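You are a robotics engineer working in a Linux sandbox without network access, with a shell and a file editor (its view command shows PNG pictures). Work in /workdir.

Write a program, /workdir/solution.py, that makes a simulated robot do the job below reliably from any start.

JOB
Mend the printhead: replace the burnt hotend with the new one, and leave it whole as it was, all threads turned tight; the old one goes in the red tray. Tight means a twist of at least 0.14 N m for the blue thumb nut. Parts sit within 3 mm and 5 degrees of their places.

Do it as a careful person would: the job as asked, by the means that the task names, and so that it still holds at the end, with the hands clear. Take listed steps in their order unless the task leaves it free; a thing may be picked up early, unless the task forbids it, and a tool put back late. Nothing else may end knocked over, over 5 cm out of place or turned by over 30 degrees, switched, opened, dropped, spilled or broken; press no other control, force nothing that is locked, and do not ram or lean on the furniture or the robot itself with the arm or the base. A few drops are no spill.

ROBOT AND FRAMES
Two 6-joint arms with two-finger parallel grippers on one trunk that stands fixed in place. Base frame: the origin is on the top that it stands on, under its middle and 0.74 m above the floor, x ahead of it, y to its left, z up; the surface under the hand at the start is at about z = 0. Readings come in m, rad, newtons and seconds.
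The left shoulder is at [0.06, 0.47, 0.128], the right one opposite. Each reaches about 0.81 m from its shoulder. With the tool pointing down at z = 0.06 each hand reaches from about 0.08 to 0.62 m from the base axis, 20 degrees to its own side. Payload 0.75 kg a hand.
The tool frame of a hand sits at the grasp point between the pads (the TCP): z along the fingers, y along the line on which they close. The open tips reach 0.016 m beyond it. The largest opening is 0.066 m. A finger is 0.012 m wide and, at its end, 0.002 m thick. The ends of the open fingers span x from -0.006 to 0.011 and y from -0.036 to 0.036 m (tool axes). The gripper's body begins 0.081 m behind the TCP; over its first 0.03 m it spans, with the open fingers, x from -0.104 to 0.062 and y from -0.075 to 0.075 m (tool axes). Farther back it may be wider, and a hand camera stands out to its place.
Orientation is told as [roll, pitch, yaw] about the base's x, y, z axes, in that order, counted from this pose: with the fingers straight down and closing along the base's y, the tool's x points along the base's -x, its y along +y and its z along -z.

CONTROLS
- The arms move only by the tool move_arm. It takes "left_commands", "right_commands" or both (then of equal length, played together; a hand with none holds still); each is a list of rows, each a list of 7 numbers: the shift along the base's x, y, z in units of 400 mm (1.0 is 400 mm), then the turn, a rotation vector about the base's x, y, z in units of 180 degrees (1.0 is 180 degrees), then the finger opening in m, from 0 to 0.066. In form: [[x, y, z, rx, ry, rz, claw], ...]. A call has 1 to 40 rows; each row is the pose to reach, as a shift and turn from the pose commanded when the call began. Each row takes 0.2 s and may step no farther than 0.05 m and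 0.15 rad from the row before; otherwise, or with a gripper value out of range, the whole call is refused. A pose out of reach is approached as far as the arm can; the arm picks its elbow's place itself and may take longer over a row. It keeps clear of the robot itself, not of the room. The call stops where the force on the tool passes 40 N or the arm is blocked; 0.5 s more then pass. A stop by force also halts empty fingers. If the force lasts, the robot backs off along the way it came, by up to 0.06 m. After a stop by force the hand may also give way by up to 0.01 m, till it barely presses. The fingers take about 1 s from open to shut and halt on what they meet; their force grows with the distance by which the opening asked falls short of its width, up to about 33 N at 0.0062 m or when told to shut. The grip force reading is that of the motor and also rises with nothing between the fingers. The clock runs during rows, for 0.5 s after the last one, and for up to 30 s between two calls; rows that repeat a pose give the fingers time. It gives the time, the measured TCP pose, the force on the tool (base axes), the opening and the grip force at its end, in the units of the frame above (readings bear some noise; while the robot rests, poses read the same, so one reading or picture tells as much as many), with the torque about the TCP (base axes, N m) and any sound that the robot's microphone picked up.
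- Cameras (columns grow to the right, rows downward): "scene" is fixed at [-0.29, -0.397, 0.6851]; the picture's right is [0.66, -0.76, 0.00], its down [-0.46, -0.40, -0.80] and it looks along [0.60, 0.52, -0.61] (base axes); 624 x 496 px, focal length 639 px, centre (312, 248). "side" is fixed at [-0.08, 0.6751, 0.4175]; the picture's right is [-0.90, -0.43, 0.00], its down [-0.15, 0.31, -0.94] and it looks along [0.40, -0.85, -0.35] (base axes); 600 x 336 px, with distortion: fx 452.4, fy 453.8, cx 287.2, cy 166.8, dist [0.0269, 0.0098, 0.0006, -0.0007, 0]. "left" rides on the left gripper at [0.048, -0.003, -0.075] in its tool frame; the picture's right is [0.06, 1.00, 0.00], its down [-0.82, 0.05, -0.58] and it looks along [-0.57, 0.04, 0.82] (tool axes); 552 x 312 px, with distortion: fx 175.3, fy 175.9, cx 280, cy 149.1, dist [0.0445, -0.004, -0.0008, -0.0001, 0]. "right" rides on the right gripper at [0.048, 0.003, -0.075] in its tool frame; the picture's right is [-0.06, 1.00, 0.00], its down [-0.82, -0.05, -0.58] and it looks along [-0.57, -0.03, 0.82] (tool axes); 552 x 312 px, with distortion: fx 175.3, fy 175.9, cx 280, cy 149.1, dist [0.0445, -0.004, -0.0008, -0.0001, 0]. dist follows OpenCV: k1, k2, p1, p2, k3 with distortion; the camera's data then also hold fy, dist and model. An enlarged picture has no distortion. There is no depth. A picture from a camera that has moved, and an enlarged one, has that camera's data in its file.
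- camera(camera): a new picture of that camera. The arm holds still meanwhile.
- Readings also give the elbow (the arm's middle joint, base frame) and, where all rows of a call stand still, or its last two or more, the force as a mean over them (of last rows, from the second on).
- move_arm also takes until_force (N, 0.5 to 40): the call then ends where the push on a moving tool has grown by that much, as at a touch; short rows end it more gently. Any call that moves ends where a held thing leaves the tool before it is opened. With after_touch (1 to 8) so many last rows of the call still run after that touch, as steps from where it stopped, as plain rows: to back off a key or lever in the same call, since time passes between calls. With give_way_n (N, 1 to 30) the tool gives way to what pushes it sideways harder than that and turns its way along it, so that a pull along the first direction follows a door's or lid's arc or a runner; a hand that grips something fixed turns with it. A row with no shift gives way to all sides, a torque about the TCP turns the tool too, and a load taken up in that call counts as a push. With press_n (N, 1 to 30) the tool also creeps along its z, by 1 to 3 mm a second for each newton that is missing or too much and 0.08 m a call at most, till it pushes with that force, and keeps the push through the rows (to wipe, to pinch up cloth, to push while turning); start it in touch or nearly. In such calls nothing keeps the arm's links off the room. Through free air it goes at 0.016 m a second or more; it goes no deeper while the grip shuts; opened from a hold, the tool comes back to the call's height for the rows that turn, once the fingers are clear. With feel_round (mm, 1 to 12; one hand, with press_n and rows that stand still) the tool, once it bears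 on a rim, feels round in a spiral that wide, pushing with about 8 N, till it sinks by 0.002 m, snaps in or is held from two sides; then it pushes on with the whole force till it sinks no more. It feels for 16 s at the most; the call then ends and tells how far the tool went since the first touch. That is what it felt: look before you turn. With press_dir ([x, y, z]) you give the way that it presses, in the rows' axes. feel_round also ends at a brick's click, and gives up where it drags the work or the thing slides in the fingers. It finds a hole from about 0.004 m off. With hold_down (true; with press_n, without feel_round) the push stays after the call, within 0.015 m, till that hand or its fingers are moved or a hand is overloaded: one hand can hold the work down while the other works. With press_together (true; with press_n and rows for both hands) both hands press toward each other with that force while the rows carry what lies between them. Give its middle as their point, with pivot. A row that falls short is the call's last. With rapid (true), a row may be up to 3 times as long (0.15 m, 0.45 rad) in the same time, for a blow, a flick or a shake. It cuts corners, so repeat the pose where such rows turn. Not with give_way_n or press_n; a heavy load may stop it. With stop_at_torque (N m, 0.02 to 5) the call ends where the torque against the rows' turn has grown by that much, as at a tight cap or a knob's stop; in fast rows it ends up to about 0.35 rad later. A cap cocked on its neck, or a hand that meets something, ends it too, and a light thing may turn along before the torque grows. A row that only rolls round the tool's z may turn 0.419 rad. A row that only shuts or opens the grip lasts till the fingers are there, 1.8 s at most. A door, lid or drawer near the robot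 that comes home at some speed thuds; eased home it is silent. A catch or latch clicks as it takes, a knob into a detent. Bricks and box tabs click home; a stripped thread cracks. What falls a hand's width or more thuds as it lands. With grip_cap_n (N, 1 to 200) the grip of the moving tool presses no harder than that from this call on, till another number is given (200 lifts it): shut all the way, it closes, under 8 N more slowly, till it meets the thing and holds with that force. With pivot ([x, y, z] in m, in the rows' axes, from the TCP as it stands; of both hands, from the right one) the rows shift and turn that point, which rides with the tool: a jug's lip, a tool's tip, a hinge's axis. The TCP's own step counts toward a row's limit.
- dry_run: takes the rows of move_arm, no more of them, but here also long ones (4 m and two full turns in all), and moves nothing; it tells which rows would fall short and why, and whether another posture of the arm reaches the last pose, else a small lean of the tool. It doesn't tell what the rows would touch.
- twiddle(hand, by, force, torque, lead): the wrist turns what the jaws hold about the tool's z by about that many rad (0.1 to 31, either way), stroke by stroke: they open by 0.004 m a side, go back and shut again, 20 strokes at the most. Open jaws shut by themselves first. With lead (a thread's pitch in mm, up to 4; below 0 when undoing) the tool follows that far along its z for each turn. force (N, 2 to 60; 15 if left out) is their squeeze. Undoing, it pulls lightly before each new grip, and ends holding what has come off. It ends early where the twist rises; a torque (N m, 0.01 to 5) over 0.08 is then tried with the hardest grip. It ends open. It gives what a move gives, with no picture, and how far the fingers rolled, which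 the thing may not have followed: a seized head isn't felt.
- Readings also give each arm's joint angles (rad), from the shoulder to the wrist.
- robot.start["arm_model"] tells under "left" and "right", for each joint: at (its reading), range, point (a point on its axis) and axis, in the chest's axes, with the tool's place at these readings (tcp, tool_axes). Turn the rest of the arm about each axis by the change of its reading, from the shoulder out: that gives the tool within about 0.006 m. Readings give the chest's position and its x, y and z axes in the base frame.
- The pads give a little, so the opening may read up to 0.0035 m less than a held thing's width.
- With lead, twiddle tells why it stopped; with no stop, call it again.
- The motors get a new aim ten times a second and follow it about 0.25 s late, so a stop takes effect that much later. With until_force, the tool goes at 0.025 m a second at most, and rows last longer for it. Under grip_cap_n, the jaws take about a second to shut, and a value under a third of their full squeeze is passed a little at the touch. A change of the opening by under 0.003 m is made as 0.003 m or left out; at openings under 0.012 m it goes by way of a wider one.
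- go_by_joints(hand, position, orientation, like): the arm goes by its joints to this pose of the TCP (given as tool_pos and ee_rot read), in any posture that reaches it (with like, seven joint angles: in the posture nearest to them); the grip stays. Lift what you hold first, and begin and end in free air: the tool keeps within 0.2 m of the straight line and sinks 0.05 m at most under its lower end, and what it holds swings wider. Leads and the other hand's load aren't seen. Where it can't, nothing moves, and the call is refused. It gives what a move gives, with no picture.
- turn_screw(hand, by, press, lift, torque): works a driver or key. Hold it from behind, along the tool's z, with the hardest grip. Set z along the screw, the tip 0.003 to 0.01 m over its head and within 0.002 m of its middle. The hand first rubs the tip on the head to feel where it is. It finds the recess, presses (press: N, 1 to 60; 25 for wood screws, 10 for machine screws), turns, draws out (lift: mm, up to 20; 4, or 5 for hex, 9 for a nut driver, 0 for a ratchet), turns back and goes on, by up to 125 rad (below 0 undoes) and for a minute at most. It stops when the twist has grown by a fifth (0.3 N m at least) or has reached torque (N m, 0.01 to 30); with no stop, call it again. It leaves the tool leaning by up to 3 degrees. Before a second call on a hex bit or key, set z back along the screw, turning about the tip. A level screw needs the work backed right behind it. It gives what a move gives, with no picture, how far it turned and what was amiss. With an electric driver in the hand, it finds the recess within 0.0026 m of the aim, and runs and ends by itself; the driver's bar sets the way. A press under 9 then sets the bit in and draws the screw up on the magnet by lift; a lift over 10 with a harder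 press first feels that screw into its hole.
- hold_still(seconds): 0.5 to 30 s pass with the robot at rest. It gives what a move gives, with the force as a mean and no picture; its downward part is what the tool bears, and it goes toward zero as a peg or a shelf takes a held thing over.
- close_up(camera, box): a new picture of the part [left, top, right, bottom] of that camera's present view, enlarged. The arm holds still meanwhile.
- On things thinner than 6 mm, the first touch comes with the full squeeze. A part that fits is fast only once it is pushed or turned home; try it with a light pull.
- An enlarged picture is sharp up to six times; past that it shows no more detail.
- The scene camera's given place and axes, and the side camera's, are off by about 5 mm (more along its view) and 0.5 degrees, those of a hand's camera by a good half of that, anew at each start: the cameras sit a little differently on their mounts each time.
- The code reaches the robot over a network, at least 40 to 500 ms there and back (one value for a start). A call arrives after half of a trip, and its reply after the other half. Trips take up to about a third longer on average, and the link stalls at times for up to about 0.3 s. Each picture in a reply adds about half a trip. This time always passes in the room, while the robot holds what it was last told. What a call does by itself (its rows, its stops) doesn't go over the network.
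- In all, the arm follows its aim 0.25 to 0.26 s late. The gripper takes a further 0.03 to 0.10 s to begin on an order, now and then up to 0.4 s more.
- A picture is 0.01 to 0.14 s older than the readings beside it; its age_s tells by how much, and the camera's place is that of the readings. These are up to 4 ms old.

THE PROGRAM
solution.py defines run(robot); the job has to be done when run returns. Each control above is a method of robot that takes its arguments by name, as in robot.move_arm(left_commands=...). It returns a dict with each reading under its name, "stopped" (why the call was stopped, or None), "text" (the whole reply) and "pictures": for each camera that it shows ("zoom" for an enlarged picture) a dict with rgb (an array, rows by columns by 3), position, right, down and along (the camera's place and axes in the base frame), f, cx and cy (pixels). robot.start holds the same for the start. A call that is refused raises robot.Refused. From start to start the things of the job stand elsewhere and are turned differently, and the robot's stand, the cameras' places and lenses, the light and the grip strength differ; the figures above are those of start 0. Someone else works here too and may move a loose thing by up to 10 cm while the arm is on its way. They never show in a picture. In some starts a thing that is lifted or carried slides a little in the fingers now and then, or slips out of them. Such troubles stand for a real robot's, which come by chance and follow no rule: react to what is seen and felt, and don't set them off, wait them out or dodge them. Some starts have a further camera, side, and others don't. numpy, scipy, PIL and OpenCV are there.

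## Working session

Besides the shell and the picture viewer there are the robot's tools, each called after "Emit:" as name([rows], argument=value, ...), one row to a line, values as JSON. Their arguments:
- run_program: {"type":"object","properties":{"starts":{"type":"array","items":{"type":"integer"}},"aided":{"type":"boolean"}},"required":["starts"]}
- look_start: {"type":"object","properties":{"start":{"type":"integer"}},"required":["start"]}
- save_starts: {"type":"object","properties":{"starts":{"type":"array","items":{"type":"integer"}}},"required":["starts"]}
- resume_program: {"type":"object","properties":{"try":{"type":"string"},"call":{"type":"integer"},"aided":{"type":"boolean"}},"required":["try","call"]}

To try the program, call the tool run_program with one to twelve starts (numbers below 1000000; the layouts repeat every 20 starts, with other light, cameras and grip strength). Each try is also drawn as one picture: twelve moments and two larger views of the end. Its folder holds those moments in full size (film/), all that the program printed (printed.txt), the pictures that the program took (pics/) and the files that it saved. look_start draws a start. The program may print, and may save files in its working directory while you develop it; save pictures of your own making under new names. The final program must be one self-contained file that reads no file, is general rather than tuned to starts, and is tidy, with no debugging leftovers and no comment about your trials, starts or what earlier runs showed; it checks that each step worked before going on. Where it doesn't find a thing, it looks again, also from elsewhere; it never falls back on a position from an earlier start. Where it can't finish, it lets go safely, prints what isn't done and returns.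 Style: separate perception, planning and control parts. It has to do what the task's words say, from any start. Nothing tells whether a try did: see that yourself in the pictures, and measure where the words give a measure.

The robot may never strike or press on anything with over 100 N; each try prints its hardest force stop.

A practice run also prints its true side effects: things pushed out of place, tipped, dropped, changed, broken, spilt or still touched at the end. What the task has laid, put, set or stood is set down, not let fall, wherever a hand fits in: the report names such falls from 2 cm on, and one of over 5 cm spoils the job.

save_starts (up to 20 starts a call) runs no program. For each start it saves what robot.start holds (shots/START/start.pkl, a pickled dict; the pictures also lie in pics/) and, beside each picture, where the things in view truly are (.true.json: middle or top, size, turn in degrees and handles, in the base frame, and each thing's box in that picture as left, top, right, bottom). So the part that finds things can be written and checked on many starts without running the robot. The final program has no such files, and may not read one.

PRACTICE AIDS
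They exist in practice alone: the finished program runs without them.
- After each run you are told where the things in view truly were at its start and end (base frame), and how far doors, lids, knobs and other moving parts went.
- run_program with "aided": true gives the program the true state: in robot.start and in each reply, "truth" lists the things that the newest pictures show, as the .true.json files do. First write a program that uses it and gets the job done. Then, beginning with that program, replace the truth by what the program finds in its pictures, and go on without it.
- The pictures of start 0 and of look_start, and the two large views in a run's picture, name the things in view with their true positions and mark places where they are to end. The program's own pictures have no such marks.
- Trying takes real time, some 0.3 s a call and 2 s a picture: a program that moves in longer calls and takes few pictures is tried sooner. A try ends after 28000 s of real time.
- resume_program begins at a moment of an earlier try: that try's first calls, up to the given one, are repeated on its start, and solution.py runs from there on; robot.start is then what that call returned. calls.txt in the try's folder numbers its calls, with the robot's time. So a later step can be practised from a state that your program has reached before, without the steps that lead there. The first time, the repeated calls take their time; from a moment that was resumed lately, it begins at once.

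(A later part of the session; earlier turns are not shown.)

```bash
cd /workdir; cat src/40_fitting.py src/50_bench.py
```

```text
# ======================================================================================
# Perception, part 1: pictures, and fitting shapes to the edges in them
# ======================================================================================

def tones(rgb):
    """Two colour ratios and the brightness, as logarithms: their steps ignore the light."""
    level = np.log(np.asarray(rgb, np.float32) + 12)
    return np.stack([level[..., 0] - level[..., 1], level[..., 2] - level[..., 1],
                     0.5 * level.mean(axis=-1)], axis=-1)


PAINT_TONES = tones(list(PAINTS.values()))


class Picture:
    """A picture without lens distortion, and the place that was read for its camera."""

    def __init__(self, data):
        self.focal = np.array([data["f"], data.get("fy", data["f"])], float)
        self.centre = np.array([data["cx"], data["cy"]], float) - 0.5
        self.rgb = np.ascontiguousarray(data["rgb"])
        if "dist" in data:
            matrix = np.r_[np.c_[np.diag(self.focal), self.centre], [[0, 0, 1]]]
            maps = cv2.initUndistortRectifyMap(matrix, np.array(data["dist"], float), None, matrix,
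                                               self.rgb.shape[1::-1], cv2.CV_32FC1)
            self.rgb = cv2.remap(self.rgb, *maps, cv2.INTER_LINEAR, borderMode=cv2.BORDER_REPLICATE)
        self.size = np.array(self.rgb.shape[1::-1])
        axes = np.array([data["right"], data["down"], data["along"]]).T
        self.read_pose = pose(data["position"], Rotation.from_matrix(axes).as_matrix())
        self.smooth = cv2.GaussianBlur(self.rgb.astype(np.float32), (0, 0), 0.7)

    def project(self, camera, points):
        local = carry(inverse(camera), points)
        depth = np.maximum(local[..., 2:], 1e-4)
        return local[..., :2] / depth * self.focal + self.centre, depth[..., 0]

    def rays(self, camera, pixels):
        flat = (np.asarray(pixels, float) - self.centre) / self.focal
        local = np.concatenate([flat, np.ones_like(flat[..., :1])], axis=-1)
        return local / np.linalg.norm(local, axis=-1, keepdims=True) @ camera[:3, :3].T

    def shows(self, pixels, margin=0.0):
        return np.all((pixels >= margin) & (pixels <= self.size - 1 - margin), axis=-1)

    def sample(self, pixels):
        pixels = pixels.astype(np.float32)
        return cv2.remap(self.smooth, pixels[..., 0], pixels[..., 1], cv2.INTER_LINEAR,
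                         borderMode=cv2.BORDER_REPLICATE)


class View:
    """Pictures from one place of a camera; the blinds are bodies that only hide things from it."""

    def __init__(self, name, pictures, camera, blinds=()):
        self.name, self.pictures, self.pose, self.blinds = name, pictures, np.array(camera), list(blinds)

    @property
    def position(self):
        return self.pose[:3, 3].copy()


class Outline:
    """Points on the bodies' visible edges in one picture, and where the picture has them."""

    SPACING = 6.0
    CHOICES = 3

    def __init__(self, view, picture, bodies, others=()):
        self.view, self.picture, self.bodies = view, picture, bodies
        found = [self._along_edges(body, number, solid) for number, body in enumerate(bodies)
                 for solid in body.solids if solid.error < ROUGH]
        self.local, self.owner, self.paint, self.error, self.pixels, self.normals = map(np.concatenate, zip(*found))
        self._keep_visible([*bodies, *others, *view.blinds])

    def __len__(self):
        return len(self.owner)

    def _along_edges(self, body, number, solid):
        camera = self.view.pose
        eye = carry(inverse(body.pose), self.view.position)
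        ends = solid.corners[solid.edges]
        facing = np.einsum("efk,ek->ef", solid.edge_normals, eye - ends[:, 0]) > 0
        ends = ends[facing[:, 0] != facing[:, 1]]
        _, depth = self.picture.project(camera, carry(body.pose, ends))
        lengths = np.linalg.norm(ends[:, 1] - ends[:, 0], axis=1)
        counts = np.minimum(lengths * self.picture.focal[0] / np.maximum(depth.mean(axis=1), 0.05)
                            / self.SPACING, 300)
        total = np.r_[0, np.cumsum(counts)]
        marks = np.arange(0.5, total[-1])
        edge = np.searchsorted(total, marks) - 1
        span = ends[edge, 1] - ends[edge, 0]
        local = ends[edge, 0] + span * ((marks - total[edge]) / counts[edge])[:, None]
        pixels, depth = self.picture.project(camera, carry(body.pose, local))
        ahead, _ = self.picture.project(camera, carry(body.pose, local + 1e-3 * span))
        normals = (ahead - pixels)[:, ::-1] * [1, -1]
        normals /= np.linalg.norm(normals, axis=1, keepdims=True) + 1e-12
        keep = self.picture.shows(pixels, 4) & (depth > 0.02)
        labels = (np.full(keep.sum(), value) for value in (number, solid.paint, solid.error))
        return local[keep], *labels, pixels[keep], normals[keep]

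    def _keep_visible(self, scene):
        """Keeps the points that nothing hides and that part two paints of some contrast."""
        eye = self.view.position
        offsets = np.array([0, -0.5, 0.5, -2.0, 2.0])[:, None, None] * self.normals
        rays = self.picture.rays(self.view.pose, (self.pixels + offsets).reshape(-1, 2))
        ranges, paints, _ = (values.reshape(5, -1) for values in cast(scene, eye, rays))
        self.ranges = np.linalg.norm(self.points() - eye, axis=1)
        self.sides = paints[1:3].T
        contrast = np.linalg.norm(PAINT_TONES[paints[2]] - PAINT_TONES[paints[1]], axis=1)
        by_robot = (paints == PAINT["robot"]).any(axis=0) & (self.paint != PAINT["robot"])
        keep = ((ranges[0] > self.ranges - 0.3 * MM) & (contrast > 0.2) & ~by_robot
                & (paints[1] == paints[3]) & (paints[2] == paints[4])
                & (paints[1:3] == self.paint).any(axis=0) & (paints != PAINT["nothing"]).all(axis=0))
        for name in ("local", "owner", "paint", "error", "pixels", "normals", "sides", "ranges"):
            setattr(self, name, getattr(self, name)[keep])

    def points(self):
        frames = np.array([body.pose for body in self.bodies])[self.owner]
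        return np.einsum("nij,nj->ni", frames[:, :3, :3], self.local) + frames[:, :3, 3]

    def belongs_to(self, bodies):
        return np.array([body in bodies for body in self.bodies])[self.owner]

    def _rate(self, before, after):
        """From -1 to 1: how well the tones on both sides of each point fit its two paints."""
        wanted = PAINT_TONES[self.sides][:, None]
        change = wanted[:, :, 1] - wanted[:, :, 0]
        size = np.linalg.norm(change, axis=-1)
        along = ((after - before) * change).sum(axis=-1) / size
        across = np.sqrt(np.maximum(((after - before) ** 2).sum(axis=-1) - along ** 2, 0))
        off_colour = sum(np.maximum(np.linalg.norm((side - wanted[:, :, k])[..., :2], axis=-1) - 0.25
                                    - 0.4 * np.linalg.norm(wanted[:, :, k, :2], axis=-1), 0)
                         for k, side in enumerate((before, after)))
        return np.tanh(1.5 * (along - 0.5 * across) / size - 2 * off_colour)

    def rate_turns(self, turns):
        """How well the outline fits if the camera is in truth turned by each of the turns."""
        camera = self.view.pose
        local = np.einsum("ni,kij->nkj", self.picture.rays(camera, self.pixels), turns @ camera[:3, :3])
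        pixels = local[..., :2] / local[..., 2:] * self.picture.focal + self.picture.centre
        before, after = (tones(self.picture.sample(pixels + k * self.normals[:, None])) for k in (-2.5, 2.5))
        return (np.maximum(self._rate(before, after), 0) * self.picture.shows(pixels, 3)).sum(axis=0)

    def scan(self, reach):
        """Rates each offset across each edge by how well its colours fit the two paints."""
        self.offsets = np.arange(-reach, reach + 1)
        steps = np.arange(-reach - 2, reach + 3)[None, :, None]
        line = self.pixels[:, None] + steps * self.normals[:, None]
        tangent = self.normals[:, None, ::-1] * [1, -1]
        colours = sum(self.picture.sample(line + k * tangent) for k in (-1.2, 0, 1.2)) / 3
        seen = tones(colours)
        before, after = (seen[:, :-4] + seen[:, 1:-3]) / 2, (seen[:, 3:-1] + seen[:, 4:]) / 2
        self.rating = self._rate(before, after)
        self.rating[~self.picture.shows(line[:, 2:-2], 1)] = 0
        self.slope = np.linalg.norm(colours[:, 3:-1] - colours[:, 1:-3], axis=-1)

    def pick_candidates(self):
        """The few best edges on each scan line, to a fraction of a pixel."""
        left, here, right = self.slope[:, :-2], self.slope[:, 1:-1], self.slope[:, 2:]
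        peak = (here > left) & (here >= right) & (self.rating[:, 1:-1] > 0.3)
        merit = np.where(peak, self.rating[:, 1:-1], 0)
        exact = self.offsets[1:-1] + 0.5 * (right - left) / np.maximum(2 * here - left - right, 1e-6)
        best = np.argsort(-merit, axis=1)[:, :self.CHOICES]
        self.merit = np.take_along_axis(merit, best, axis=1)
        self.found = np.where(self.merit > 0, np.take_along_axis(exact, best, axis=1), 1e4)

    def noise(self):
        """The misfit in pixels that a good match has, from picture and shape together."""
        return np.hypot(0.5, self.error * self.picture.focal[0] / self.ranges)

    def misfit(self, tolerance=0.0):
        """Each point's distance from its likeliest edge, and the weight that this deserves."""
        pixels, _ = self.picture.project(self.view.pose, self.points())
        gaps = self.found - ((pixels - self.pixels) * self.normals).sum(axis=1)[:, None]
        width = np.maximum(tolerance, 1.5 * self.noise())[:, None]
        trust = self.merit / (1 + (gaps / width) ** 2) ** 2
        rows, choice = np.arange(len(gaps)), trust.argmax(axis=1)
        return gaps[rows, choice], trust[rows, choice]

    def effect(self, pivot):
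        """How fast each point crosses its edge in the picture as it shifts, or turns about pivot."""
        points = self.points()
        local = carry(inverse(self.view.pose), points)
        flat = self.normals * self.picture.focal / local[:, 2:]
        depthwise = -(flat * local[:, :2]).sum(axis=1) / local[:, 2]
        gradient = np.c_[flat, depthwise] @ self.view.pose[:3, :3].T
        return np.c_[gradient, np.cross(points - pivot, gradient)]


class Fit:
    """Moves views and bodies until the bodies' edges lie on those in the pictures.

    free tells what may move, and by how much; riders tells which bodies move along with it.
    """

    REDUNDANCY = 6.0

    def __init__(self, views, bodies, free, riders=()):
        self.views, self.bodies, self.free, self.riders = views, list(bodies), free, dict(riders)
        self.travel, self.outlines = {}, []

    def run(self, reaches):
        """reaches: how far from the expected edges to search in each round, in metres."""
        for reach in reaches:
            self._trace(reach)
            for share in (0.6, 0.4, 0.25, 0.15, 0.1):
                self._improve(share)
        return self

    def search(self, view, spread):
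        """Turns a camera to where its first picture fits best, for a start far off."""
        riders = self.riders.get(view, [])
        outline = Outline(view, view.pictures[0], [body for body in self.bodies if body not in riders], riders)
        if len(outline):
            grid = list(itertools.product(np.linspace(-spread, spread, 15), repeat=3))
            turns = Rotation.from_rotvec(grid).as_matrix()
            ratings = np.concatenate([outline.rate_turns(part) for part in np.array_split(turns, 8)])
            self._move(view, np.r_[0, 0, 0, grid[ratings.argmax()]])
        return self

    def _trace(self, reach):
        self.outlines = list(filter(len, (Outline(view, picture, self.bodies)
                                          for view in self.views for picture in view.pictures)))
        for outline in self.outlines:
            pixels = reach * outline.picture.focal[0] / np.median(outline.ranges)
            outline.scan(int(np.clip(pixels, 3, 80)))
            outline.pick_candidates()

    def _improve(self, share):
        """One robust Gauss-Newton step."""
        limits = np.concatenate(list(self.free.values()))
        normal = np.diag(1 / np.maximum(limits, 1e-8) ** 2)
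        pull = -normal @ np.concatenate([self.travel.setdefault(thing, np.zeros(6)) for thing in self.free])
        for outline in self.outlines:
            gaps, trust = outline.misfit(share * outline.offsets[-1])
            rows = np.zeros((len(gaps), len(limits)))
            for k, thing in enumerate(self.free):
                moved = outline.belongs_to([thing, *self.riders.get(thing, ())]) * 1.0 - (thing is outline.view)
                if moved.any():
                    rows[:, 6 * k:6 * k + 6] = outline.effect(thing.position) * moved[:, None]
            weight = trust / outline.noise() ** 2 / self.REDUNDANCY
            normal += rows.T @ (rows * weight[:, None])
            pull += rows.T @ (weight * gaps)
        for thing, step in zip(self.free, np.linalg.solve(normal, pull).reshape(-1, 6)):
            self.travel[thing] += step
            self._move(thing, step)

    def _move(self, thing, step):
        motion = nudged(pose(thing.position), step) @ pose(-thing.position)
        for moved in {thing, *self.riders.get(thing, ())}:
            moved.pose = motion @ moved.pose

    def support(self, bodies, view=None):
        """How many of these bodies' edge points lie on a real edge, and how many there are."""
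        good = total = 0
        for outline in self.outlines:
            if view in (None, outline.view):
                mine = outline.belongs_to(bodies)
                good += np.sum(mine & (np.abs(outline.misfit()[0]) < 2.5 * outline.noise()))
                total += mine.sum()
        return int(good), int(total)

    def confirms(self, bodies, view=None, share=0.45, least=12):
        good, total = self.support(bodies, view)
        return good >= max(least, share * total)


class Evidence:
    """For each pixel, how much better each paint explains it than a known scene does."""

    STRIDE = 2
    SPREAD = np.array([0.16, 0.16, 0.28])

    def __init__(self, view, scene):
        self.view, self.picture = view, view.pictures[0]
        colours = self.picture.smooth[::self.STRIDE, ::self.STRIDE]
        self.pixels = np.indices(colours.shape[:2])[::-1].transpose(1, 2, 0) * self.STRIDE
        rays = self.picture.rays(view.pose, self.pixels.reshape(-1, 2))
        self.ranges, paints, _ = (values.reshape(colours.shape[:2])
                                  for values in cast([*scene, *view.blinds], view.position, rays))
        board = colours[paints == PAINT["board"]]
        if len(board) > 200:
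            colours = colours * (PAINTS["board"] / np.median(board, axis=0))
        offsets = (tones(colours) - PAINT_TONES[:, None, None]) / (self.SPREAD * self._leeway())
        self.match = np.exp(-0.5 * (offsets ** 2).sum(axis=-1))
        known = np.take_along_axis(self.match, paints[None], axis=0)
        self.gain = (self.match - np.maximum(known, 0.25)) * ~np.isin(paints, (PAINT["robot"], PAINT["nothing"]))

    @staticmethod
    def _leeway():
        """Strong colours vary more with the light than greys do."""
        strength = np.linalg.norm(PAINT_TONES[:, :2], axis=1)
        return (1 + strength[:, None] * [1, 1, 0.3])[:, None, None]

    def patches(self, paint, most):
        """The rays to the largest unexplained patches of a paint."""
        mask = cv2.morphologyEx((self.gain[PAINT[paint]] > 0.1).astype(np.uint8), cv2.MORPH_CLOSE, np.ones((2, 2)))
        _, _, stats, middles = cv2.connectedComponentsWithStats(mask)
        areas = stats[1:, cv2.CC_STAT_AREA]
        largest = [k for k in np.argsort(-areas)[:most] if areas[k] >= 5]
        return self.picture.rays(self.view.pose, middles[1:][largest] * self.STRIDE)

    def rate(self, bodies, middle, radius, shifts):
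        """For each shift, the area (m^2) that bodies would explain within radius of middle."""
        eye, across = self.view.position, np.linspace(-radius, radius, 25)
        axes = swing(Z, middle - eye)[:, :2]
        rays = middle - eye + np.array(list(itertools.product(across, across))) @ axes.T
        rays /= np.linalg.norm(rays, axis=1, keepdims=True)
        ranges, paints, owners = cast(bodies, eye, rays)
        hit = owners >= 0
        pixels, _ = self.picture.project(self.view.pose, eye + rays[hit] * ranges[hit, None] + shifts[:, None])
        column, row = np.moveaxis(np.clip(pixels, 0, self.picture.size - 1).astype(int) // self.STRIDE, -1, 0)
        visible = self.picture.shows(pixels) & (ranges[hit] < self.ranges[row, column] + 5 * MM)
        return (self.gain[paints[hit], row, column] * visible).sum(axis=1) * (across[1] - across[0]) ** 2


# ======================================================================================
# Perception, part 2: what is believed about the bench, and looks that renew it
# ======================================================================================

class Trouble(Exception):
    """Something is not as it was expected."""


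IN_BRACKETS = slack(0.5, 0.5, 0, 0)
RESTING = slack(3, 6, 0, 0)
LEANING = slack(3, 6, 1.5, 5)
BUILT_IN = slack(0.7, 1, 2, 0.7)
IN_HAND = slack(1.5, 4)
FIXED_CAMERA = slack(0.4, 0.04)


def lattice(reach, step):
    """Level shifts on a square grid."""
    across = np.arange(-reach, reach + step / 2, step)
    return np.array([(x, y, 0) for x in across for y in across])


class Bench:
    """The bodies in the room, starting from the printhead whole on its board."""

    def __init__(self, frame):
        self.table = Body("table", TABLE, frame)
        self.board = Body("board", BOARD, frame)
        self.stand = Body("printhead", STAND, frame)
        self.leaflet = Body("leaflet", LEAFLET_ROOM, frame)
        self.trunk = Body("trunk", TRUNK, pose())
        self.cover = Part("fan cover", COVER, frame @ COVER_SEAT)
        self.burnt = Part("burnt hotend", BURNT_HOTEND, frame @ HOTEND_SEAT)
        self.nuts = [Part("thumb nut", NUT, frame @ seat) for seat in NUT_SEATS]
        self.tray = Part("tray", TRAY, frame)
        self.new = Part("new hotend", NEW_HOTEND, frame)
        self.built_in = [self.burnt, self.cover, *self.nuts]
        self.loose = []

    @property
    def kit(self):
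        return [self.table, self.board, self.stand, *self.built_in]

    @property
    def bodies(self):
        return [self.trunk, self.leaflet, *self.kit, *self.loose]

    def remove(self, part):
        self.built_in, self.loose = ([other for other in group if other is not part]
                                     for group in (self.built_in, self.loose))

    def seat(self, part):
        """Where a part belongs; for a nut, that is the nearer stud."""
        seats = NUT_SEATS if part in self.nuts else [COVER_SEAT if part is self.cover else HOTEND_SEAT]
        return min((self.stand.pose @ seat for seat in seats), key=lambda seat: np.linalg.norm(seat[:3, 3] - part.position))

    def rise(self, part):
        return part.position[2] - self.seat(part)[2, 3]

    def height_under(self, points):
        above = np.r_[points[:, :2].mean(axis=0), 100.0]
        rays = (points - above) / np.linalg.norm(points - above, axis=1, keepdims=True)
        return above[2] + rays[:, 2] * cast([*self.kit, *self.loose], above, rays)[0]

    def grounds(self, eye, ray, lift):
        """The points of surfaces over which a ray passes at the height lift."""
        heights = np.arange(0, 0.12, 2 * MM)
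        points = eye + ray * ((heights + lift - eye[2]) / ray[2])[:, None]
        points[:, 2] = self.height_under(points)
        return points[np.abs(points[:, 2] - heights) < 1.01 * MM]


class Eyes:
    """The cameras. Each look corrects the bench, and the belief in where the hand is."""

    def __init__(self, robot, hands):
        self.robot, self.hands = robot, hands
        self.lenses = {name: Picture(data) for name, data in robot.start["pictures"].items()}
        self.scene_camera = self.lenses["scene"].read_pose
        self.bench = None

    def shoot(self, view):
        view.pictures.append(Picture(self.robot.camera(camera=view.name)["pictures"][view.name]))
        return view

    def enlarge(self, view, point, radius):
        """Adds a close-up of the ball of that radius round the point."""
        lens = self.lenses[view.name]
        middle, depth = lens.project(view.pose, point)
        height = np.clip(lens.focal[1] * radius / depth, lens.size[1] / 12, lens.size[1] / 2 - 1)
        half = height * lens.size / lens.size[1]
        middle = np.clip(middle, half, lens.size - half)
        box = [int(value) for value in np.r_[middle - half, middle + half]]
        view.pictures.append(Picture(self.robot.close_up(camera=view.name, box=box)["pictures"]["zoom"]))
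        return view

    def scene_view(self):
        return View("scene", [], self.scene_camera, [body for hand in self.hands for body in hand.shape()])

    def hand_view(self, hand):
        return View(hand.side, [], hand.tool @ hand.mount, [*hand.partner.shape(), hand.shape()[0]])

    def survey(self):
        """Finds the printhead on its board, and thereby where the scene camera truly is."""
        view = self.shoot(self.scene_view())
        for frame in self._guess_benches(view):
            bench = Bench(frame)
            seen = View("scene", view.pictures[:1], view.pose, [*view.blinds, bench.trunk])
            fit = Fit([seen], bench.kit, {seen: slack(5, 0.6), bench.board: slack(20, 8, 0, 0)},
                      {bench.board: [*bench.kit, bench.leaflet]}).run([0.02, 0.012, 0.006, 0.003])
            if fit.confirms([bench.board], share=0.4):
                self.enlarge(seen, bench.cover.position - Z * 0.03, 0.08)
                fit.free[bench.stand], fit.riders[bench.stand] = IN_BRACKETS, bench.built_in
                if fit.run([0.004, 0.002]).confirms([bench.stand]):
                    self.bench, self.scene_camera = bench, seen.pose
                    return bench
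        raise Trouble("the printhead is not in sight")

    @staticmethod
    def _guess_benches(view):
        """Likely frames of the stand under each orange patch, the best first."""
        evidence = Evidence(view, [Body("table", TABLE, pose(Z * BOARD_THICKNESS)), Body("trunk", TRUNK, pose())])
        shifts, guesses = lattice(0.02, 0.004), []
        for ray in evidence.patches("orange", 5):
            top = view.position + ray * (BOARD_THICKNESS + COVER_SEAT[2, 3] + 0.01 - view.position[2]) / ray[2]
            for yaw in np.arange(0, 360, 10) * DEG:
                bench = Bench(pose((*top[:2], BOARD_THICKNESS), turn(Z * yaw)))
                ratings = (evidence.rate(bench.kit[1:], top - Z * 0.04, 0.08, shifts)
                           + 0.2 * evidence.rate(bench.kit, top - Z * 0.04, 0.25, shifts))
                guesses.append((ratings.max(), shifted(bench.board.pose, shifts[ratings.argmax()])))
        return [frame for _, frame in sorted(guesses, key=lambda guess: -guess[0])[:8]]

    def still_there(self, part):
        """False if the scene camera should see a loose part where it is believed, and does not."""
        before, view = part.pose, self.enlarge(self.scene_view(), part.position, part.radius)
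        fit = Fit([view], self.bench.bodies, {view: FIXED_CAMERA, part: RESTING}).run([0.005, 0.002])
        if fit.confirms([part]):
            return True
        part.pose = before
        return fit.support([part])[1] < 20

    def find(self, part, view):
        """Seeks a part all over a view's first picture and puts it among the loose ones."""
        self.bench.remove(part)
        evidence = Evidence(view, self.bench.bodies)
        groups = [self._guess_poses(part, evidence, ray) for ray in evidence.patches(part.kind.paint, 4)]
        for guesses in sorted(filter(None, groups), key=lambda group: -group[0][0]):
            close = self.enlarge(View(view.name, [], view.pose, view.blinds), guesses[0][1][:3, 3], 1.5 * part.radius)
            results = [self._try_pose(part, frame, close) for _, frame in guesses]
            merit, frame = max(results, key=lambda result: result[0])
            if merit > 0:
                part.pose = frame
                self.bench.loose.append(part)
                return True
        return False

    def _guess_poses(self, part, evidence, ray):
        """The likeliest poses of a part that shows in this ray, with their ratings."""
        shifts, guesses = lattice(0.8 * part.radius, 0.08 * part.radius), []
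        for rest in part.kind.rests:
            lift = part.resting(rest, np.zeros(3))[2, 3]
            yaws = [0] if part.kind.spins == ROUND and rest is not LYING else np.arange(0, 360, 15) * DEG
            found = []
            for ground, yaw in itertools.product(self.bench.grounds(evidence.view.position, ray, lift), yaws):
                frame = pose(ground + Z * lift, turn(Z * yaw) @ rest)
                ratings = evidence.rate([part.at(frame)], frame[:3, 3], part.radius, shifts)
                found.append((ratings.max(), shifted(frame, shifts[ratings.argmax()])))
            guesses += sorted(found, key=lambda guess: -guess[0])[:3]
        return sorted((guess for guess in guesses if guess[0] > 0), key=lambda guess: -guess[0])

    def _try_pose(self, part, frame, close):
        """Fits a guess to a close-up; the merit is above zero if the edges bear it out."""
        body, view = part.at(frame), View(close.name, close.pictures, close.pose, close.blinds)
        fit = Fit([view], [*self.bench.bodies, body], {view: FIXED_CAMERA, body: RESTING}).run([0.008, 0.004, 0.002])
        good, total = fit.support([body])
        return (good - 0.3 * total if fit.confirms([body]) else 0), body.pose

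    def calibrate(self, hand):
        """Finds where the camera sits on the hand, from its picture of the fingertips."""
        view = self.enlarge(self.hand_view(hand), carry(hand.tool, Z * FINGERTIP / 2), 0.026)
        fingers = view.blinds.pop()
        ground = Body("ground", [block((-900, 900), (-900, 900), (100, 110), "board", error=ROUGH)], hand.tool)
        fit = Fit([view], [fingers, ground], {view: slack(3, 0.3)}).run([0.008, 0.004, 0.002, 0.001])
        if not fit.confirms([fingers], share=0.6):
            raise Trouble("the hand's camera does not show its fingertips")
        hand.mount, hand.calibrated = inverse(hand.tool) @ view.pose, True

    def look(self, hand, subjects):
        """Measures where the hand is, and the subjects, a dict of parts and how far off each may be.

        Raises Trouble if one of them does not show where it was believed.
        """
        bench, near, far = self.bench, self.shoot(self.hand_view(hand)), self.scene_view()
        fingers = near.blinds.pop()
        far.blinds = [*hand.partner.shape(), *hand.shape()[1:]]
        carried = [fingers, hand.held] if hand.held else [fingers]
        before = {body: body.pose for body in (*bench.bodies, *carried)}
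        shift, tilt = hand.doubt()
        fit = Fit([near], before, {near: slack(shift, tilt), **subjects}, {near: carried, bench.stand: bench.built_in})
        if tilt > 1.2:
            fit.search(near, tilt * 2.3 * DEG).run([0.012])
        fit.run([0.006])
        if subjects:
            first = next(iter(subjects))
            self.enlarge(near, first.position, first.radius + 0.012)
            fit.views.append(self.enlarge(far, first.position, 0.05))
            fit.free.update({far: FIXED_CAMERA, bench.stand: IN_BRACKETS})
        fit.run([0.004, 0.002, 0.001])
        self.fit = fit
        lost = not fit.confirms([bench.board, bench.stand], near, share=0.35)
        missing = [part for part in subjects if not fit.confirms([part])]
        for body in (before if lost else missing):
            body.pose = before[body]
        if lost:
            hand.seen_at = None
            raise Trouble("the bench does not look as expected")
        hand.correct(near.pose @ inverse(hand.mount), hand.held not in missing)
        if missing:
            raise Trouble(f"the {missing[0].name} is not where it was expected")
```

```bash
cd /workdir; cat src/60_plan.py src/70_hand.py src/80_work.py
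```

```text
# ======================================================================================
# Planning: which hand takes a part how, where it goes, and the way there
# ======================================================================================

Stance = namedtuple("Stance", "cost frame")
Transfer = namedtuple("Transfer", "cost hand hold frame")

CRUISING_HEIGHT = 0.135
GREATEST_LEAN = 70 * DEG
JAW_ROOM = 7 * MM


def opening_for(part):
    return min(part.kind.width + 2 * JAW_ROOM, FULL_OPENING)


class Planner:
    def __init__(self, bench, scene_eye):
        self.bench, self.scene_eye = bench, scene_eye

    @staticmethod
    def _awkwardness(hand, tool):
        """The cost of a lean and of a flat view from the hand's camera."""
        lean, view = angle_between(tool[:3, 2], -Z), angle_between(tool[:3, :3] @ hand.mount[:3, 2], -Z)
        return np.inf if lean > GREATEST_LEAN else (lean / (45 * DEG)) ** 2 + 0.5 * (view / (45 * DEG)) ** 2

    @staticmethod
    def strain(hand, tool):
        """The cost of a posture near the arm's limits, from the tool's pose up to the way out."""
        chain, cost = hand.chain, 0.0
        for rise in (0, max(CRUISING_HEIGHT + 0.04 - tool[2, 3], 0.05)):
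            joints = chain.posture(shifted(tool, Z * rise))
            if joints is None:
                return np.inf
            points = chain.lay_out(joints)[1]
            stretch = np.linalg.norm(points[4] - points[1]) / chain.span
            margin = np.minimum(joints - chain.limits[:, 0], chain.limits[:, 1] - joints).min()
            if stretch > 0.975 or margin < 0.15 or joints[4] < 0.35:
                return np.inf
            cost += (max(stretch - 0.8, 0) / 0.15) ** 2 + max(0.8 - joints[4], 0) + max(0.5 - margin, 0)
            cost += 0.02 * abs(joints[5])
        return cost

    def room(self, hand, joints, opening, ignored):
        """How much more room the arm has than it needs."""
        fingers, gripper, forearm, _ = hand.shape(joints, opening)
        things = [body for body in self.bench.bodies if body not in ignored]
        robot = [self.bench.trunk, *hand.partner.shape()]
        return min(gap([fingers], things) - 2 * MM, gap([gripper, forearm], things) - 8 * MM,
                   gap([fingers, gripper, forearm], robot) - 22 * MM)

    def _hindrance(self, hand, part, frame, tool):
        """The cost of a tight spot, and of an arm that hides the part from the scene camera."""
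        joints = hand.chain.posture(tool)
        room = self.room(hand, joints, opening_for(part), [part])
        if room < 0:
            return np.inf
        rays = part.at(frame).skin[::8] - self.scene_eye
        ranges = np.linalg.norm(rays, axis=1)
        hidden = cast(hand.shape(joints, part.kind.width), self.scene_eye, rays / ranges[:, None])[0] < ranges
        return 0.5 * max(1 - room / (8 * MM), 0) + 0.8 * hidden.mean()

    def stance(self, hand, part, hold, places, ceiling=np.inf):
        """The best of the places (cost and pose of the part) for a hand that holds it so."""
        options = []
        for bias, place in places:
            for frame in part.alike(place):
                tool = frame @ inverse(hold)
                cost = bias + self._awkwardness(hand, tool)
                if cost < ceiling:
                    options.append((cost + self.strain(hand, tool), frame, tool))
        best = Stance(np.inf, None)
        for cost, frame, tool in sorted(options, key=lambda option: option[0]):
            if cost >= min(best.cost, ceiling):
                break
            cost += self._hindrance(hand, part, frame, tool)
            if cost < min(best.cost, ceiling):
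                best = Stance(cost, frame)
        return best

    def transfer(self, hands, part, places, pitches):
        """The best way to take a part where it is so that it can be put at one of the places."""
        options = []
        for hand, pitch in itertools.product(hands, pitches):
            hold = part.hold(pitch)
            floors = [min(bias + self._awkwardness(hand, frame @ inverse(hold))
                          for bias, place in ends for frame in part.alike(place)[:2])
                      for ends in ([(0, part.pose)], places)]
            options.append((floors, hand, hold))
        best = Transfer(np.inf, None, None, None)
        for floors, hand, hold in sorted(options, key=lambda option: sum(option[0])):
            if sum(floors) >= best.cost:
                break
            take = self.stance(hand, part, hold, [(0, part.pose)], best.cost - floors[1])
            if take.cost < np.inf:
                cost = take.cost + self.stance(hand, part, hold, places, best.cost - take.cost).cost
                if cost < best.cost:
                    best = Transfer(cost, hand, hold, take.frame)
        return best

    def free_places(self, part, rotations, near, most=4):
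        """Places on the board for a part: clear of all else, in sight, and near a point."""
        board = self.bench.board
        others = [body for body in self.bench.bodies if body not in (part, board, self.bench.table)]
        blocking = [*others, Body("holder", BOARD[1:], board.pose)]
        inset = part.radius / MM + 15
        places = []
        for x, y in itertools.product(np.arange(BOARD_X[0] + inset, BOARD_X[1] - inset, 12),
                                      np.arange(BOARD_Y[0] + inset, BOARD_Y[1] - inset, 12)):
            ground = carry(board.pose, np.array([x, y, 0]) * MM)
            sight = ground - self.scene_eye
            cost = np.linalg.norm((ground - near)[:2]) / 0.15
            cost += cast(others, self.scene_eye, unit(sight)[None])[0][0] < np.linalg.norm(sight)
            if self.bench.new in self.bench.loose and part is not self.bench.new:
                cost += max(1 - np.linalg.norm(ground - self.bench.new.position) / 0.15, 0) * 2
            places.append((cost, ground))
        chosen = []
        for cost, ground in sorted(places, key=lambda place: place[0]):
            if all(np.linalg.norm(ground - frame[:3, 3]) > 0.04 for _, frame in chosen):
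                frames = [part.resting(board.pose[:3, :3] @ rotation, ground) for rotation in rotations]
                chosen += [(cost, frame) for frame in frames if gap([part.at(frame)], blocking) > 0.022]
            if len(chosen) >= most * len(rotations):
                break
        return chosen

    def route(self, hand, target):
        """The joints' way to a pose: straight up, across above all things, and straight down."""
        start = hand.joints + hand.offsets
        for height, vias in itertools.product(CRUISING_HEIGHT + np.array([0, 0.04]), ([], [hand.home])):
            up, over = (shifted(tool, Z * max(height - hand.bottom(tool), 0)) for tool in (hand.tool, target))
            rise, above = hand.chain.line(start, up), hand.chain.posture(over)
            if rise is None or above is None:
                continue
            across = [joints for a, b in zip([rise[-1], *vias], [*vias, above]) for joints in hand.chain.sweep(a, b)]
            descent = hand.chain.line(above, target)
            if descent is not None and all(self._passes(hand, joints) for joints in across[::2]):
                return [*rise, *across, *descent]
        raise Trouble("there is no free way for the arm")

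    def _passes(self, hand, joints):
        tool = hand.chain.forward(joints)
        return hand.bottom(tool) > CRUISING_HEIGHT - 0.012 and self.room(hand, joints, hand.opening, []) > 0


# ======================================================================================
# Control, part 1: one arm
# ======================================================================================

class Hand:
    """One arm with its gripper. Poses given to it and by it are the true ones.

    A joint sags below its aim, and sticks until the aim leads it by a dead band; the sag is
    learnt from each free move. Its reading is off by an offset that each look measures anew.
    """

    DEAD_BAND = np.array([4.5, 9.5, 5, 1, 1, 3]) * 1e-3
    SCATTER = np.array([1.5, 3, 3.5, 2.5, 3, 3]) * 1e-3

    def __init__(self, robot, side):
        self.robot, self.side, self.partner = robot, side, None
        self.chain = Chain(robot.start, side)
        self.offsets, self.seen_at = np.zeros(6), None
        self.sag = np.array([0, 15, 9, 0, 0, 0]) * 1e-3
        self.held = self.grasp = None
        self.opening = FULL_OPENING
        self.read(robot.start)
        self.aim, self.aim_known = self.joints.copy(), False
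        self.mount, self.calibrated = inverse(self.tool) @ Picture(robot.start["pictures"][side]).read_pose, False
        self.roll_sign = -np.sign(self.chain.axes[5] @ self.chain.tool[:3, 2])
        self.outward = Y * np.sign(self.chain.points[0, 1])
        self.parking = pose(X * 0.22 + self.outward * 0.40 + Z * 0.25, FINGERS_DOWN)
        self.home = self.chain.posture(pose(X * 0.22 + self.outward * 0.15 + Z * 0.25, FINGERS_DOWN))

    def read(self, reply):
        side = self.side
        angles = np.array(reply[f"{side}_joint angles"])[Chain.MOVING]
        tool, jacobian = self.chain.jacobian(angles)
        self.joints = angles + np.linalg.pinv(jacobian[:3]) @ (reply[f"{side}_tool_pos"] - tool[:3, 3])
        self.width = reply[f"{side}_width"]
        self.force = np.array(reply[f"{side}_wrist_force"])
        self.torque = np.array(reply[f"{side}_torque"])
        self.reply = reply
        if self.held:
            self.held.pose = self.tool @ self.grasp

    @property
    def tool(self):
        return self.chain.forward(self.joints + self.offsets)

    def shape(self, joints=None, opening=None):
        """Fingers, gripper, forearm and upper arm, as they are now unless told otherwise."""
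        tool, points, _ = self.chain.lay_out(self.joints + self.offsets if joints is None else joints)
        return [Body("fingers", finger_shape(round(opening or self.width, 4)), tool), Body("gripper", GRIPPER, tool),
                *(Body("arm", ARM_LINK, pose(points[a], swing(Z, points[b] - points[a]))) for a, b in ((4, 2), (2, 1)))]

    def bottom(self, tool):
        """The height of the lowest point of the hand and its load at that pose."""
        load = [self.held.at(tool @ self.grasp)] if self.held else []
        return min(body.at(tool).bottom if body not in load else body.bottom for body in (*self.shape()[:2], *load))

    def doubt(self):
        """How far off the believed pose may be, in mm and degrees."""
        if self.seen_at is None:
            return 12, 3
        moved = np.linalg.norm((self.joints - self.seen_at)[:5])
        return min(1 + 8 * moved, 12), min(0.4 + 2 * moved, 3)

    def correct(self, tool, load_seen):
        """Takes in where a look found the tool, and what it holds."""
        self.offsets = self.chain.solve(tool, self.joints + self.offsets) - self.joints
        self.seen_at = self.joints.copy()
        if self.held and load_seen:
            self.grasp = inverse(tool) @ self.held.pose

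    def take(self, part):
        self.held, self.grasp = part, inverse(self.tool) @ part.pose

    def play(self, aims, **options):
        """Runs through the aims; raises Trouble if the arm ends early."""
        for first in range(0, len(aims), 40):
            start = self.chain.forward(self.aim)
            steps = [step_between(start, self.chain.forward(aim)) for aim in aims[first:first + 40]]
            rows = [[*map(float, step[:3] / 0.4), *map(float, step[3:] / np.pi), float(self.opening)] for step in steps]
            reply = self.robot.move_arm(**{f"{self.side}_commands": rows}, **options)
            self.read(reply)
            self.partner.read(reply)
            self.aim = np.array(aims[first:first + 40][-1])
            if reply["stopped"] or any("out of reach" in key for key in reply):
                for hand in (self, self.partner) if reply["stopped"] else (self,):
                    hand.aim, hand.aim_known = hand.joints.copy(), False
                raise Trouble(f"the arm stopped: {reply['stopped'] or 'out of reach'}")

    def jump(self, target):
        """Goes through free air by the joints, which also makes the aim known exactly."""
        aim = self.chain.solve(target, self.joints + self.offsets) - self.offsets - self.sag
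        command = self.chain.forward(aim)
        angles = Rotation.from_matrix(command[:3, :3] @ FINGERS_DOWN).as_euler("xyz")
        self.read(self.robot.go_by_joints(hand=self.side, position=command[:3, 3].tolist(), orientation=angles.tolist(),
                                          like=np.insert(aim, 2, 0).tolist()))
        self.aim, self.aim_known = aim, True

    def follow(self, path, free=True):
        """Leads the joints along a path. A free move is one in which the hand touches nothing."""
        path = np.array([self.joints + self.offsets, *path]) - self.offsets
        ways = np.clip(np.diff(path, axis=0) / 0.0005, -1, 1)
        self.play(path - self.sag + self.DEAD_BAND * np.r_[ways[:1], ways])
        if free and self.aim_known:
            crept = np.abs(self.joints - path[0]) > 0.003
            way = np.where(np.abs(ways[-1]) == 1, ways[-1], np.sign(self.joints - path[0]) * crept)
            self.sag += 0.7 * np.abs(way) * (self.joints - self.aim + self.DEAD_BAND * way - self.sag)

    def move(self, *targets, stride=0.02, free=True):
        """Goes through the targets in straight lines."""
        path = [self.joints + self.offsets]
        for target in targets:
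            line = self.chain.line(path[-1], target, stride)
            if line is None:
                raise Trouble("a pose is out of reach")
            path += line
        self.follow(path[1:], free)

    def steer(self, target, tolerance, tries=8):
        """Closes in on a near target, moving only those joints that are likely to help."""
        for _ in range(tries):
            tool, jacobian = self.chain.jacobian(self.joints + self.offsets)
            error, effect = step_between(tool, target) / tolerance, jacobian / tolerance[:, None]
            if np.abs(error).max() < 1:
                return
            options = []
            for chosen in map(np.array, itertools.product((0, 1), repeat=6)):
                used = effect * chosen
                change = np.linalg.solve(used.T @ used + np.eye(6) / 0.02 ** 2, used.T @ error)
                cost = np.sum((effect @ change - error) ** 2) + np.sum((used * self.SCATTER) ** 2) / 2
                options.append((cost if chosen.any() else np.inf, change))
            self.follow([self.joints + self.offsets + min(options, key=lambda option: option[0])[1]])

    @property
    def roll(self):
        """The last joint's aim, counted anticlockwise as seen from behind the tool."""
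        return self.aim[5] * self.roll_sign

    def roll_to(self, angle, stride=0.4, **options):
        """Turns the tool about the middle of its pads, with the three light joints of the wrist."""
        tool, jacobian = self.chain.jacobian(self.aim)
        sway = np.linalg.pinv(tool[:3, :2].T @ jacobian[:3, 3:5])
        aims = []
        for roll in np.linspace(self.roll, angle, int(abs(angle - self.roll) / stride) + 2)[1:]:
            back = PAD_MIDDLE * (X - turn(Z * (self.roll - roll)) @ X)
            aims.append(np.r_[self.aim[:3], self.aim[3:5] + sway @ back[:2], roll * self.roll_sign])
        self.play(aims, **options)

    def open(self, opening):
        self.held = self.grasp = None
        self.opening = opening
        self.play([self.aim])

    def shut(self, force):
        self.opening = 0.0
        self.play([self.aim], grip_cap_n=force)


# ======================================================================================
# Control, part 2: handling parts
# ======================================================================================

FINE = slack(0.7, 0.8, 1.3)
COARSE = slack(1.5, 1.5, 1.5)
FULL_ROLL = 2.95
PITCHES = np.arange(-180, 180, 15) * DEG


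class Worker:
    """Picks and puts, with a look before and after each contact."""

    def __init__(self, robot):
        self.hands = left, right = Hand(robot, "left"), Hand(robot, "right")
        left.partner, right.partner = right, left
        self.eyes = Eyes(robot, self.hands)
        self.bench = self.planner = None

    def get_ready(self):
        for hand in self.hands:
            hand.jump(hand.parking)
        self.bench = self.eyes.survey()
        self.planner = Planner(self.bench, self.eyes.scene_camera[:3, 3])

    def park(self, hand):
        if np.linalg.norm((hand.tool - hand.parking)[:3, 3]) > 0.04:
            hand.follow(self.planner.route(hand, hand.parking))
        if not hand.aim_known:
            hand.jump(hand.parking)

    def take_stock(self):
        """With both hands out of the way, makes sure where each loose thing lies."""
        for hand in self.hands:
            self.park(hand)
        for part in list(self.bench.loose):
            if not self.eyes.still_there(part):
                self.seek(part)

    def seek(self, part):
        if not self.eyes.find(part, self.eyes.shoot(self.eyes.scene_view())):
            raise Trouble(f"the {part.name} is not in sight")

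    def travel(self, hand, target):
        self.park(hand.partner)
        if not hand.calibrated:
            self.calibrate(hand)
        hand.follow(self.planner.route(hand, target))

    def calibrate(self, hand):
        """Learns the hand's camera and its joints' offsets from high over the board."""
        opening, hand.opening = hand.opening, 0.045
        over = self.bench.stand.position + hand.outward * 0.13 + [0.03, 0, 0.16]
        hand.follow(self.planner.route(hand, pose(over, FINGERS_DOWN)))
        self.eyes.calibrate(hand)
        self.eyes.look(hand, {})
        hand.opening = opening

    def align(self, hand, target, subjects, tolerance, looks=4):
        """Looks and steers in turn, till a look finds the hand at target()."""
        for _ in range(looks):
            self.eyes.look(hand, subjects)
            if np.all(np.abs(step_between(hand.tool, target())) < 1.3 * tolerance):
                return
            hand.steer(target(), tolerance)

    def reach_for(self, hand, part, hold, leeway):
        """Brings the open fingers round a part."""
        def over(height):
            return shifted(part.pose @ inverse(hold), Z * height)

        hand.opening = opening_for(part)
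        self.travel(hand, over(0.045))
        self.eyes.look(hand, {part: leeway})
        hand.move(over(0.035), over(0.005), stride=0.008)
        self.eyes.look(hand, {part: leeway})
        hand.steer(over(0), COARSE)

    def grip(self, hand, part):
        hand.shut(part.kind.squeeze)
        if abs(hand.width - part.kind.width + 1 * MM) > 2.5 * MM:
            hand.open(opening_for(part))
            raise Trouble(f"the fingers did not close on the {part.name}")

    def lift(self, hand, part, height):
        """Takes up a gripped part and sees how it sits in the fingers."""
        hand.take(part)
        self.bench.remove(part)
        hand.move(shifted(hand.tool, Z * height), stride=0.006, free=False)
        self.eyes.look(hand, {part: IN_HAND})

    def bring_over(self, hand, base, places, height):
        """Carries the held part to that height over the best of the places; tells the way down."""
        part = hand.held
        frame = self.planner.stance(hand, part, hand.grasp, places).frame
        if frame is None:
            raise Trouble(f"the {part.name} can't be put down as it is held")
        seat = inverse(base.pose) @ frame

        def over(rise):
            return shifted(base.pose @ seat @ inverse(hand.grasp), Z * rise)

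        self.travel(hand, over(height + 0.022))
        self.eyes.look(hand, {part: IN_HAND})
        hand.move(over(height + 0.012), over(height), stride=0.006)
        return over

    def release(self, hand, group, leeway):
        """Opens the fingers, takes them away upward and sees where the part is."""
        part = hand.held
        hand.open(opening_for(part))
        group.append(part)
        hand.move(shifted(hand.tool, Z * 0.035), stride=0.008)
        self.eyes.look(hand, {part: leeway})

    def set_down(self, hand, base, places):
        part = hand.held
        over = self.bring_over(hand, base, places, 0.006)
        self.eyes.look(hand, {part: IN_HAND})
        hand.move(over(-0.002), stride=0.002, free=False)
        self.eyes.look(hand, {part: IN_HAND})
        self.release(hand, self.bench.loose, LEANING)

    def pick(self, part, places, pitches=PITCHES, clearance=0.02):
        """Takes a part up in a way that suits one of the places; tells the hand."""
        self.take_stock()
        plan = self.planner.transfer(self.hands, part, places, pitches)
        if plan.hand is None:
            return None
        part.pose = plan.frame
        self.reach_for(plan.hand, part, plan.hold, BUILT_IN if part in self.bench.built_in else LEANING)
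        self.grip(plan.hand, part)
        self.lift(plan.hand, part, clearance)
        return plan.hand

    def centre_on(self, hand, nut):
        """Sets the open fingers round a nut on its stud, whatever the wrist's roll."""
        def target():
            tool = pose(nut.position, self.bench.stand.pose[:3, :3]) @ inverse(nut.hold(0))
            twist = turn_vector(hand.tool[:3, :3] @ tool[:3, :3].T)[2]
            return pose(nut.position, turn(Z * twist) @ self.bench.stand.pose[:3, :3]) @ inverse(nut.hold(0))

        self.eyes.look(hand, {nut: BUILT_IN})
        hand.steer(target(), slack(1, 1, 1.3))

    def reach_for_nut(self, nut, roll):
        """Brings the better placed hand round a nut on its stud, with the wrist at that roll."""
        self.take_stock()
        hold = nut.hold(0)
        hand = self.planner.transfer(self.hands, nut, [(0, nut.pose)], [0]).hand
        if hand is None:
            raise Trouble("neither hand reaches the thumb nut")
        frame = pose(nut.position, self.bench.stand.pose[:3, :3])
        nut.pose = spun(frame, 0.9 * roll - hand.roll_sign * hand.chain.posture(frame @ inverse(hold))[5])
        self.reach_for(hand, nut, hold, BUILT_IN)
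        hand.roll_to(roll)
        return hand

    def unscrew(self, nut):
        """Turns a nut off its stud, stroke by stroke, and takes it up; tells the hand."""
        hand = self.reach_for_nut(nut, -FULL_ROLL)
        for _ in range(14):
            self.centre_on(hand, nut)
            height = self.bench.rise(nut)
            self.grip(hand, nut)
            hand.roll_to(FULL_ROLL)
            if height > 3.3 * MM and self.comes_off(hand, nut):
                self.lift(hand, nut, 0.015)
                return hand
            hand.open(opening_for(nut))
            hand.roll_to(-FULL_ROLL)
        raise Trouble("the thumb nut does not come off")

    def comes_off(self, hand, nut):
        """Pulls lightly at a gripped nut, and sees whether it follows."""
        self.eyes.look(hand, {nut: BUILT_IN})
        before, start = self.bench.rise(nut), hand.tool
        if before < 4.3 * MM:
            return False
        hand.move(shifted(start, Z * 3 * MM), free=False)
        self.eyes.look(hand, {nut: BUILT_IN})
        if self.bench.rise(nut) > before + 1.2 * MM:
            return True
        hand.move(start, free=False)
        return False
```

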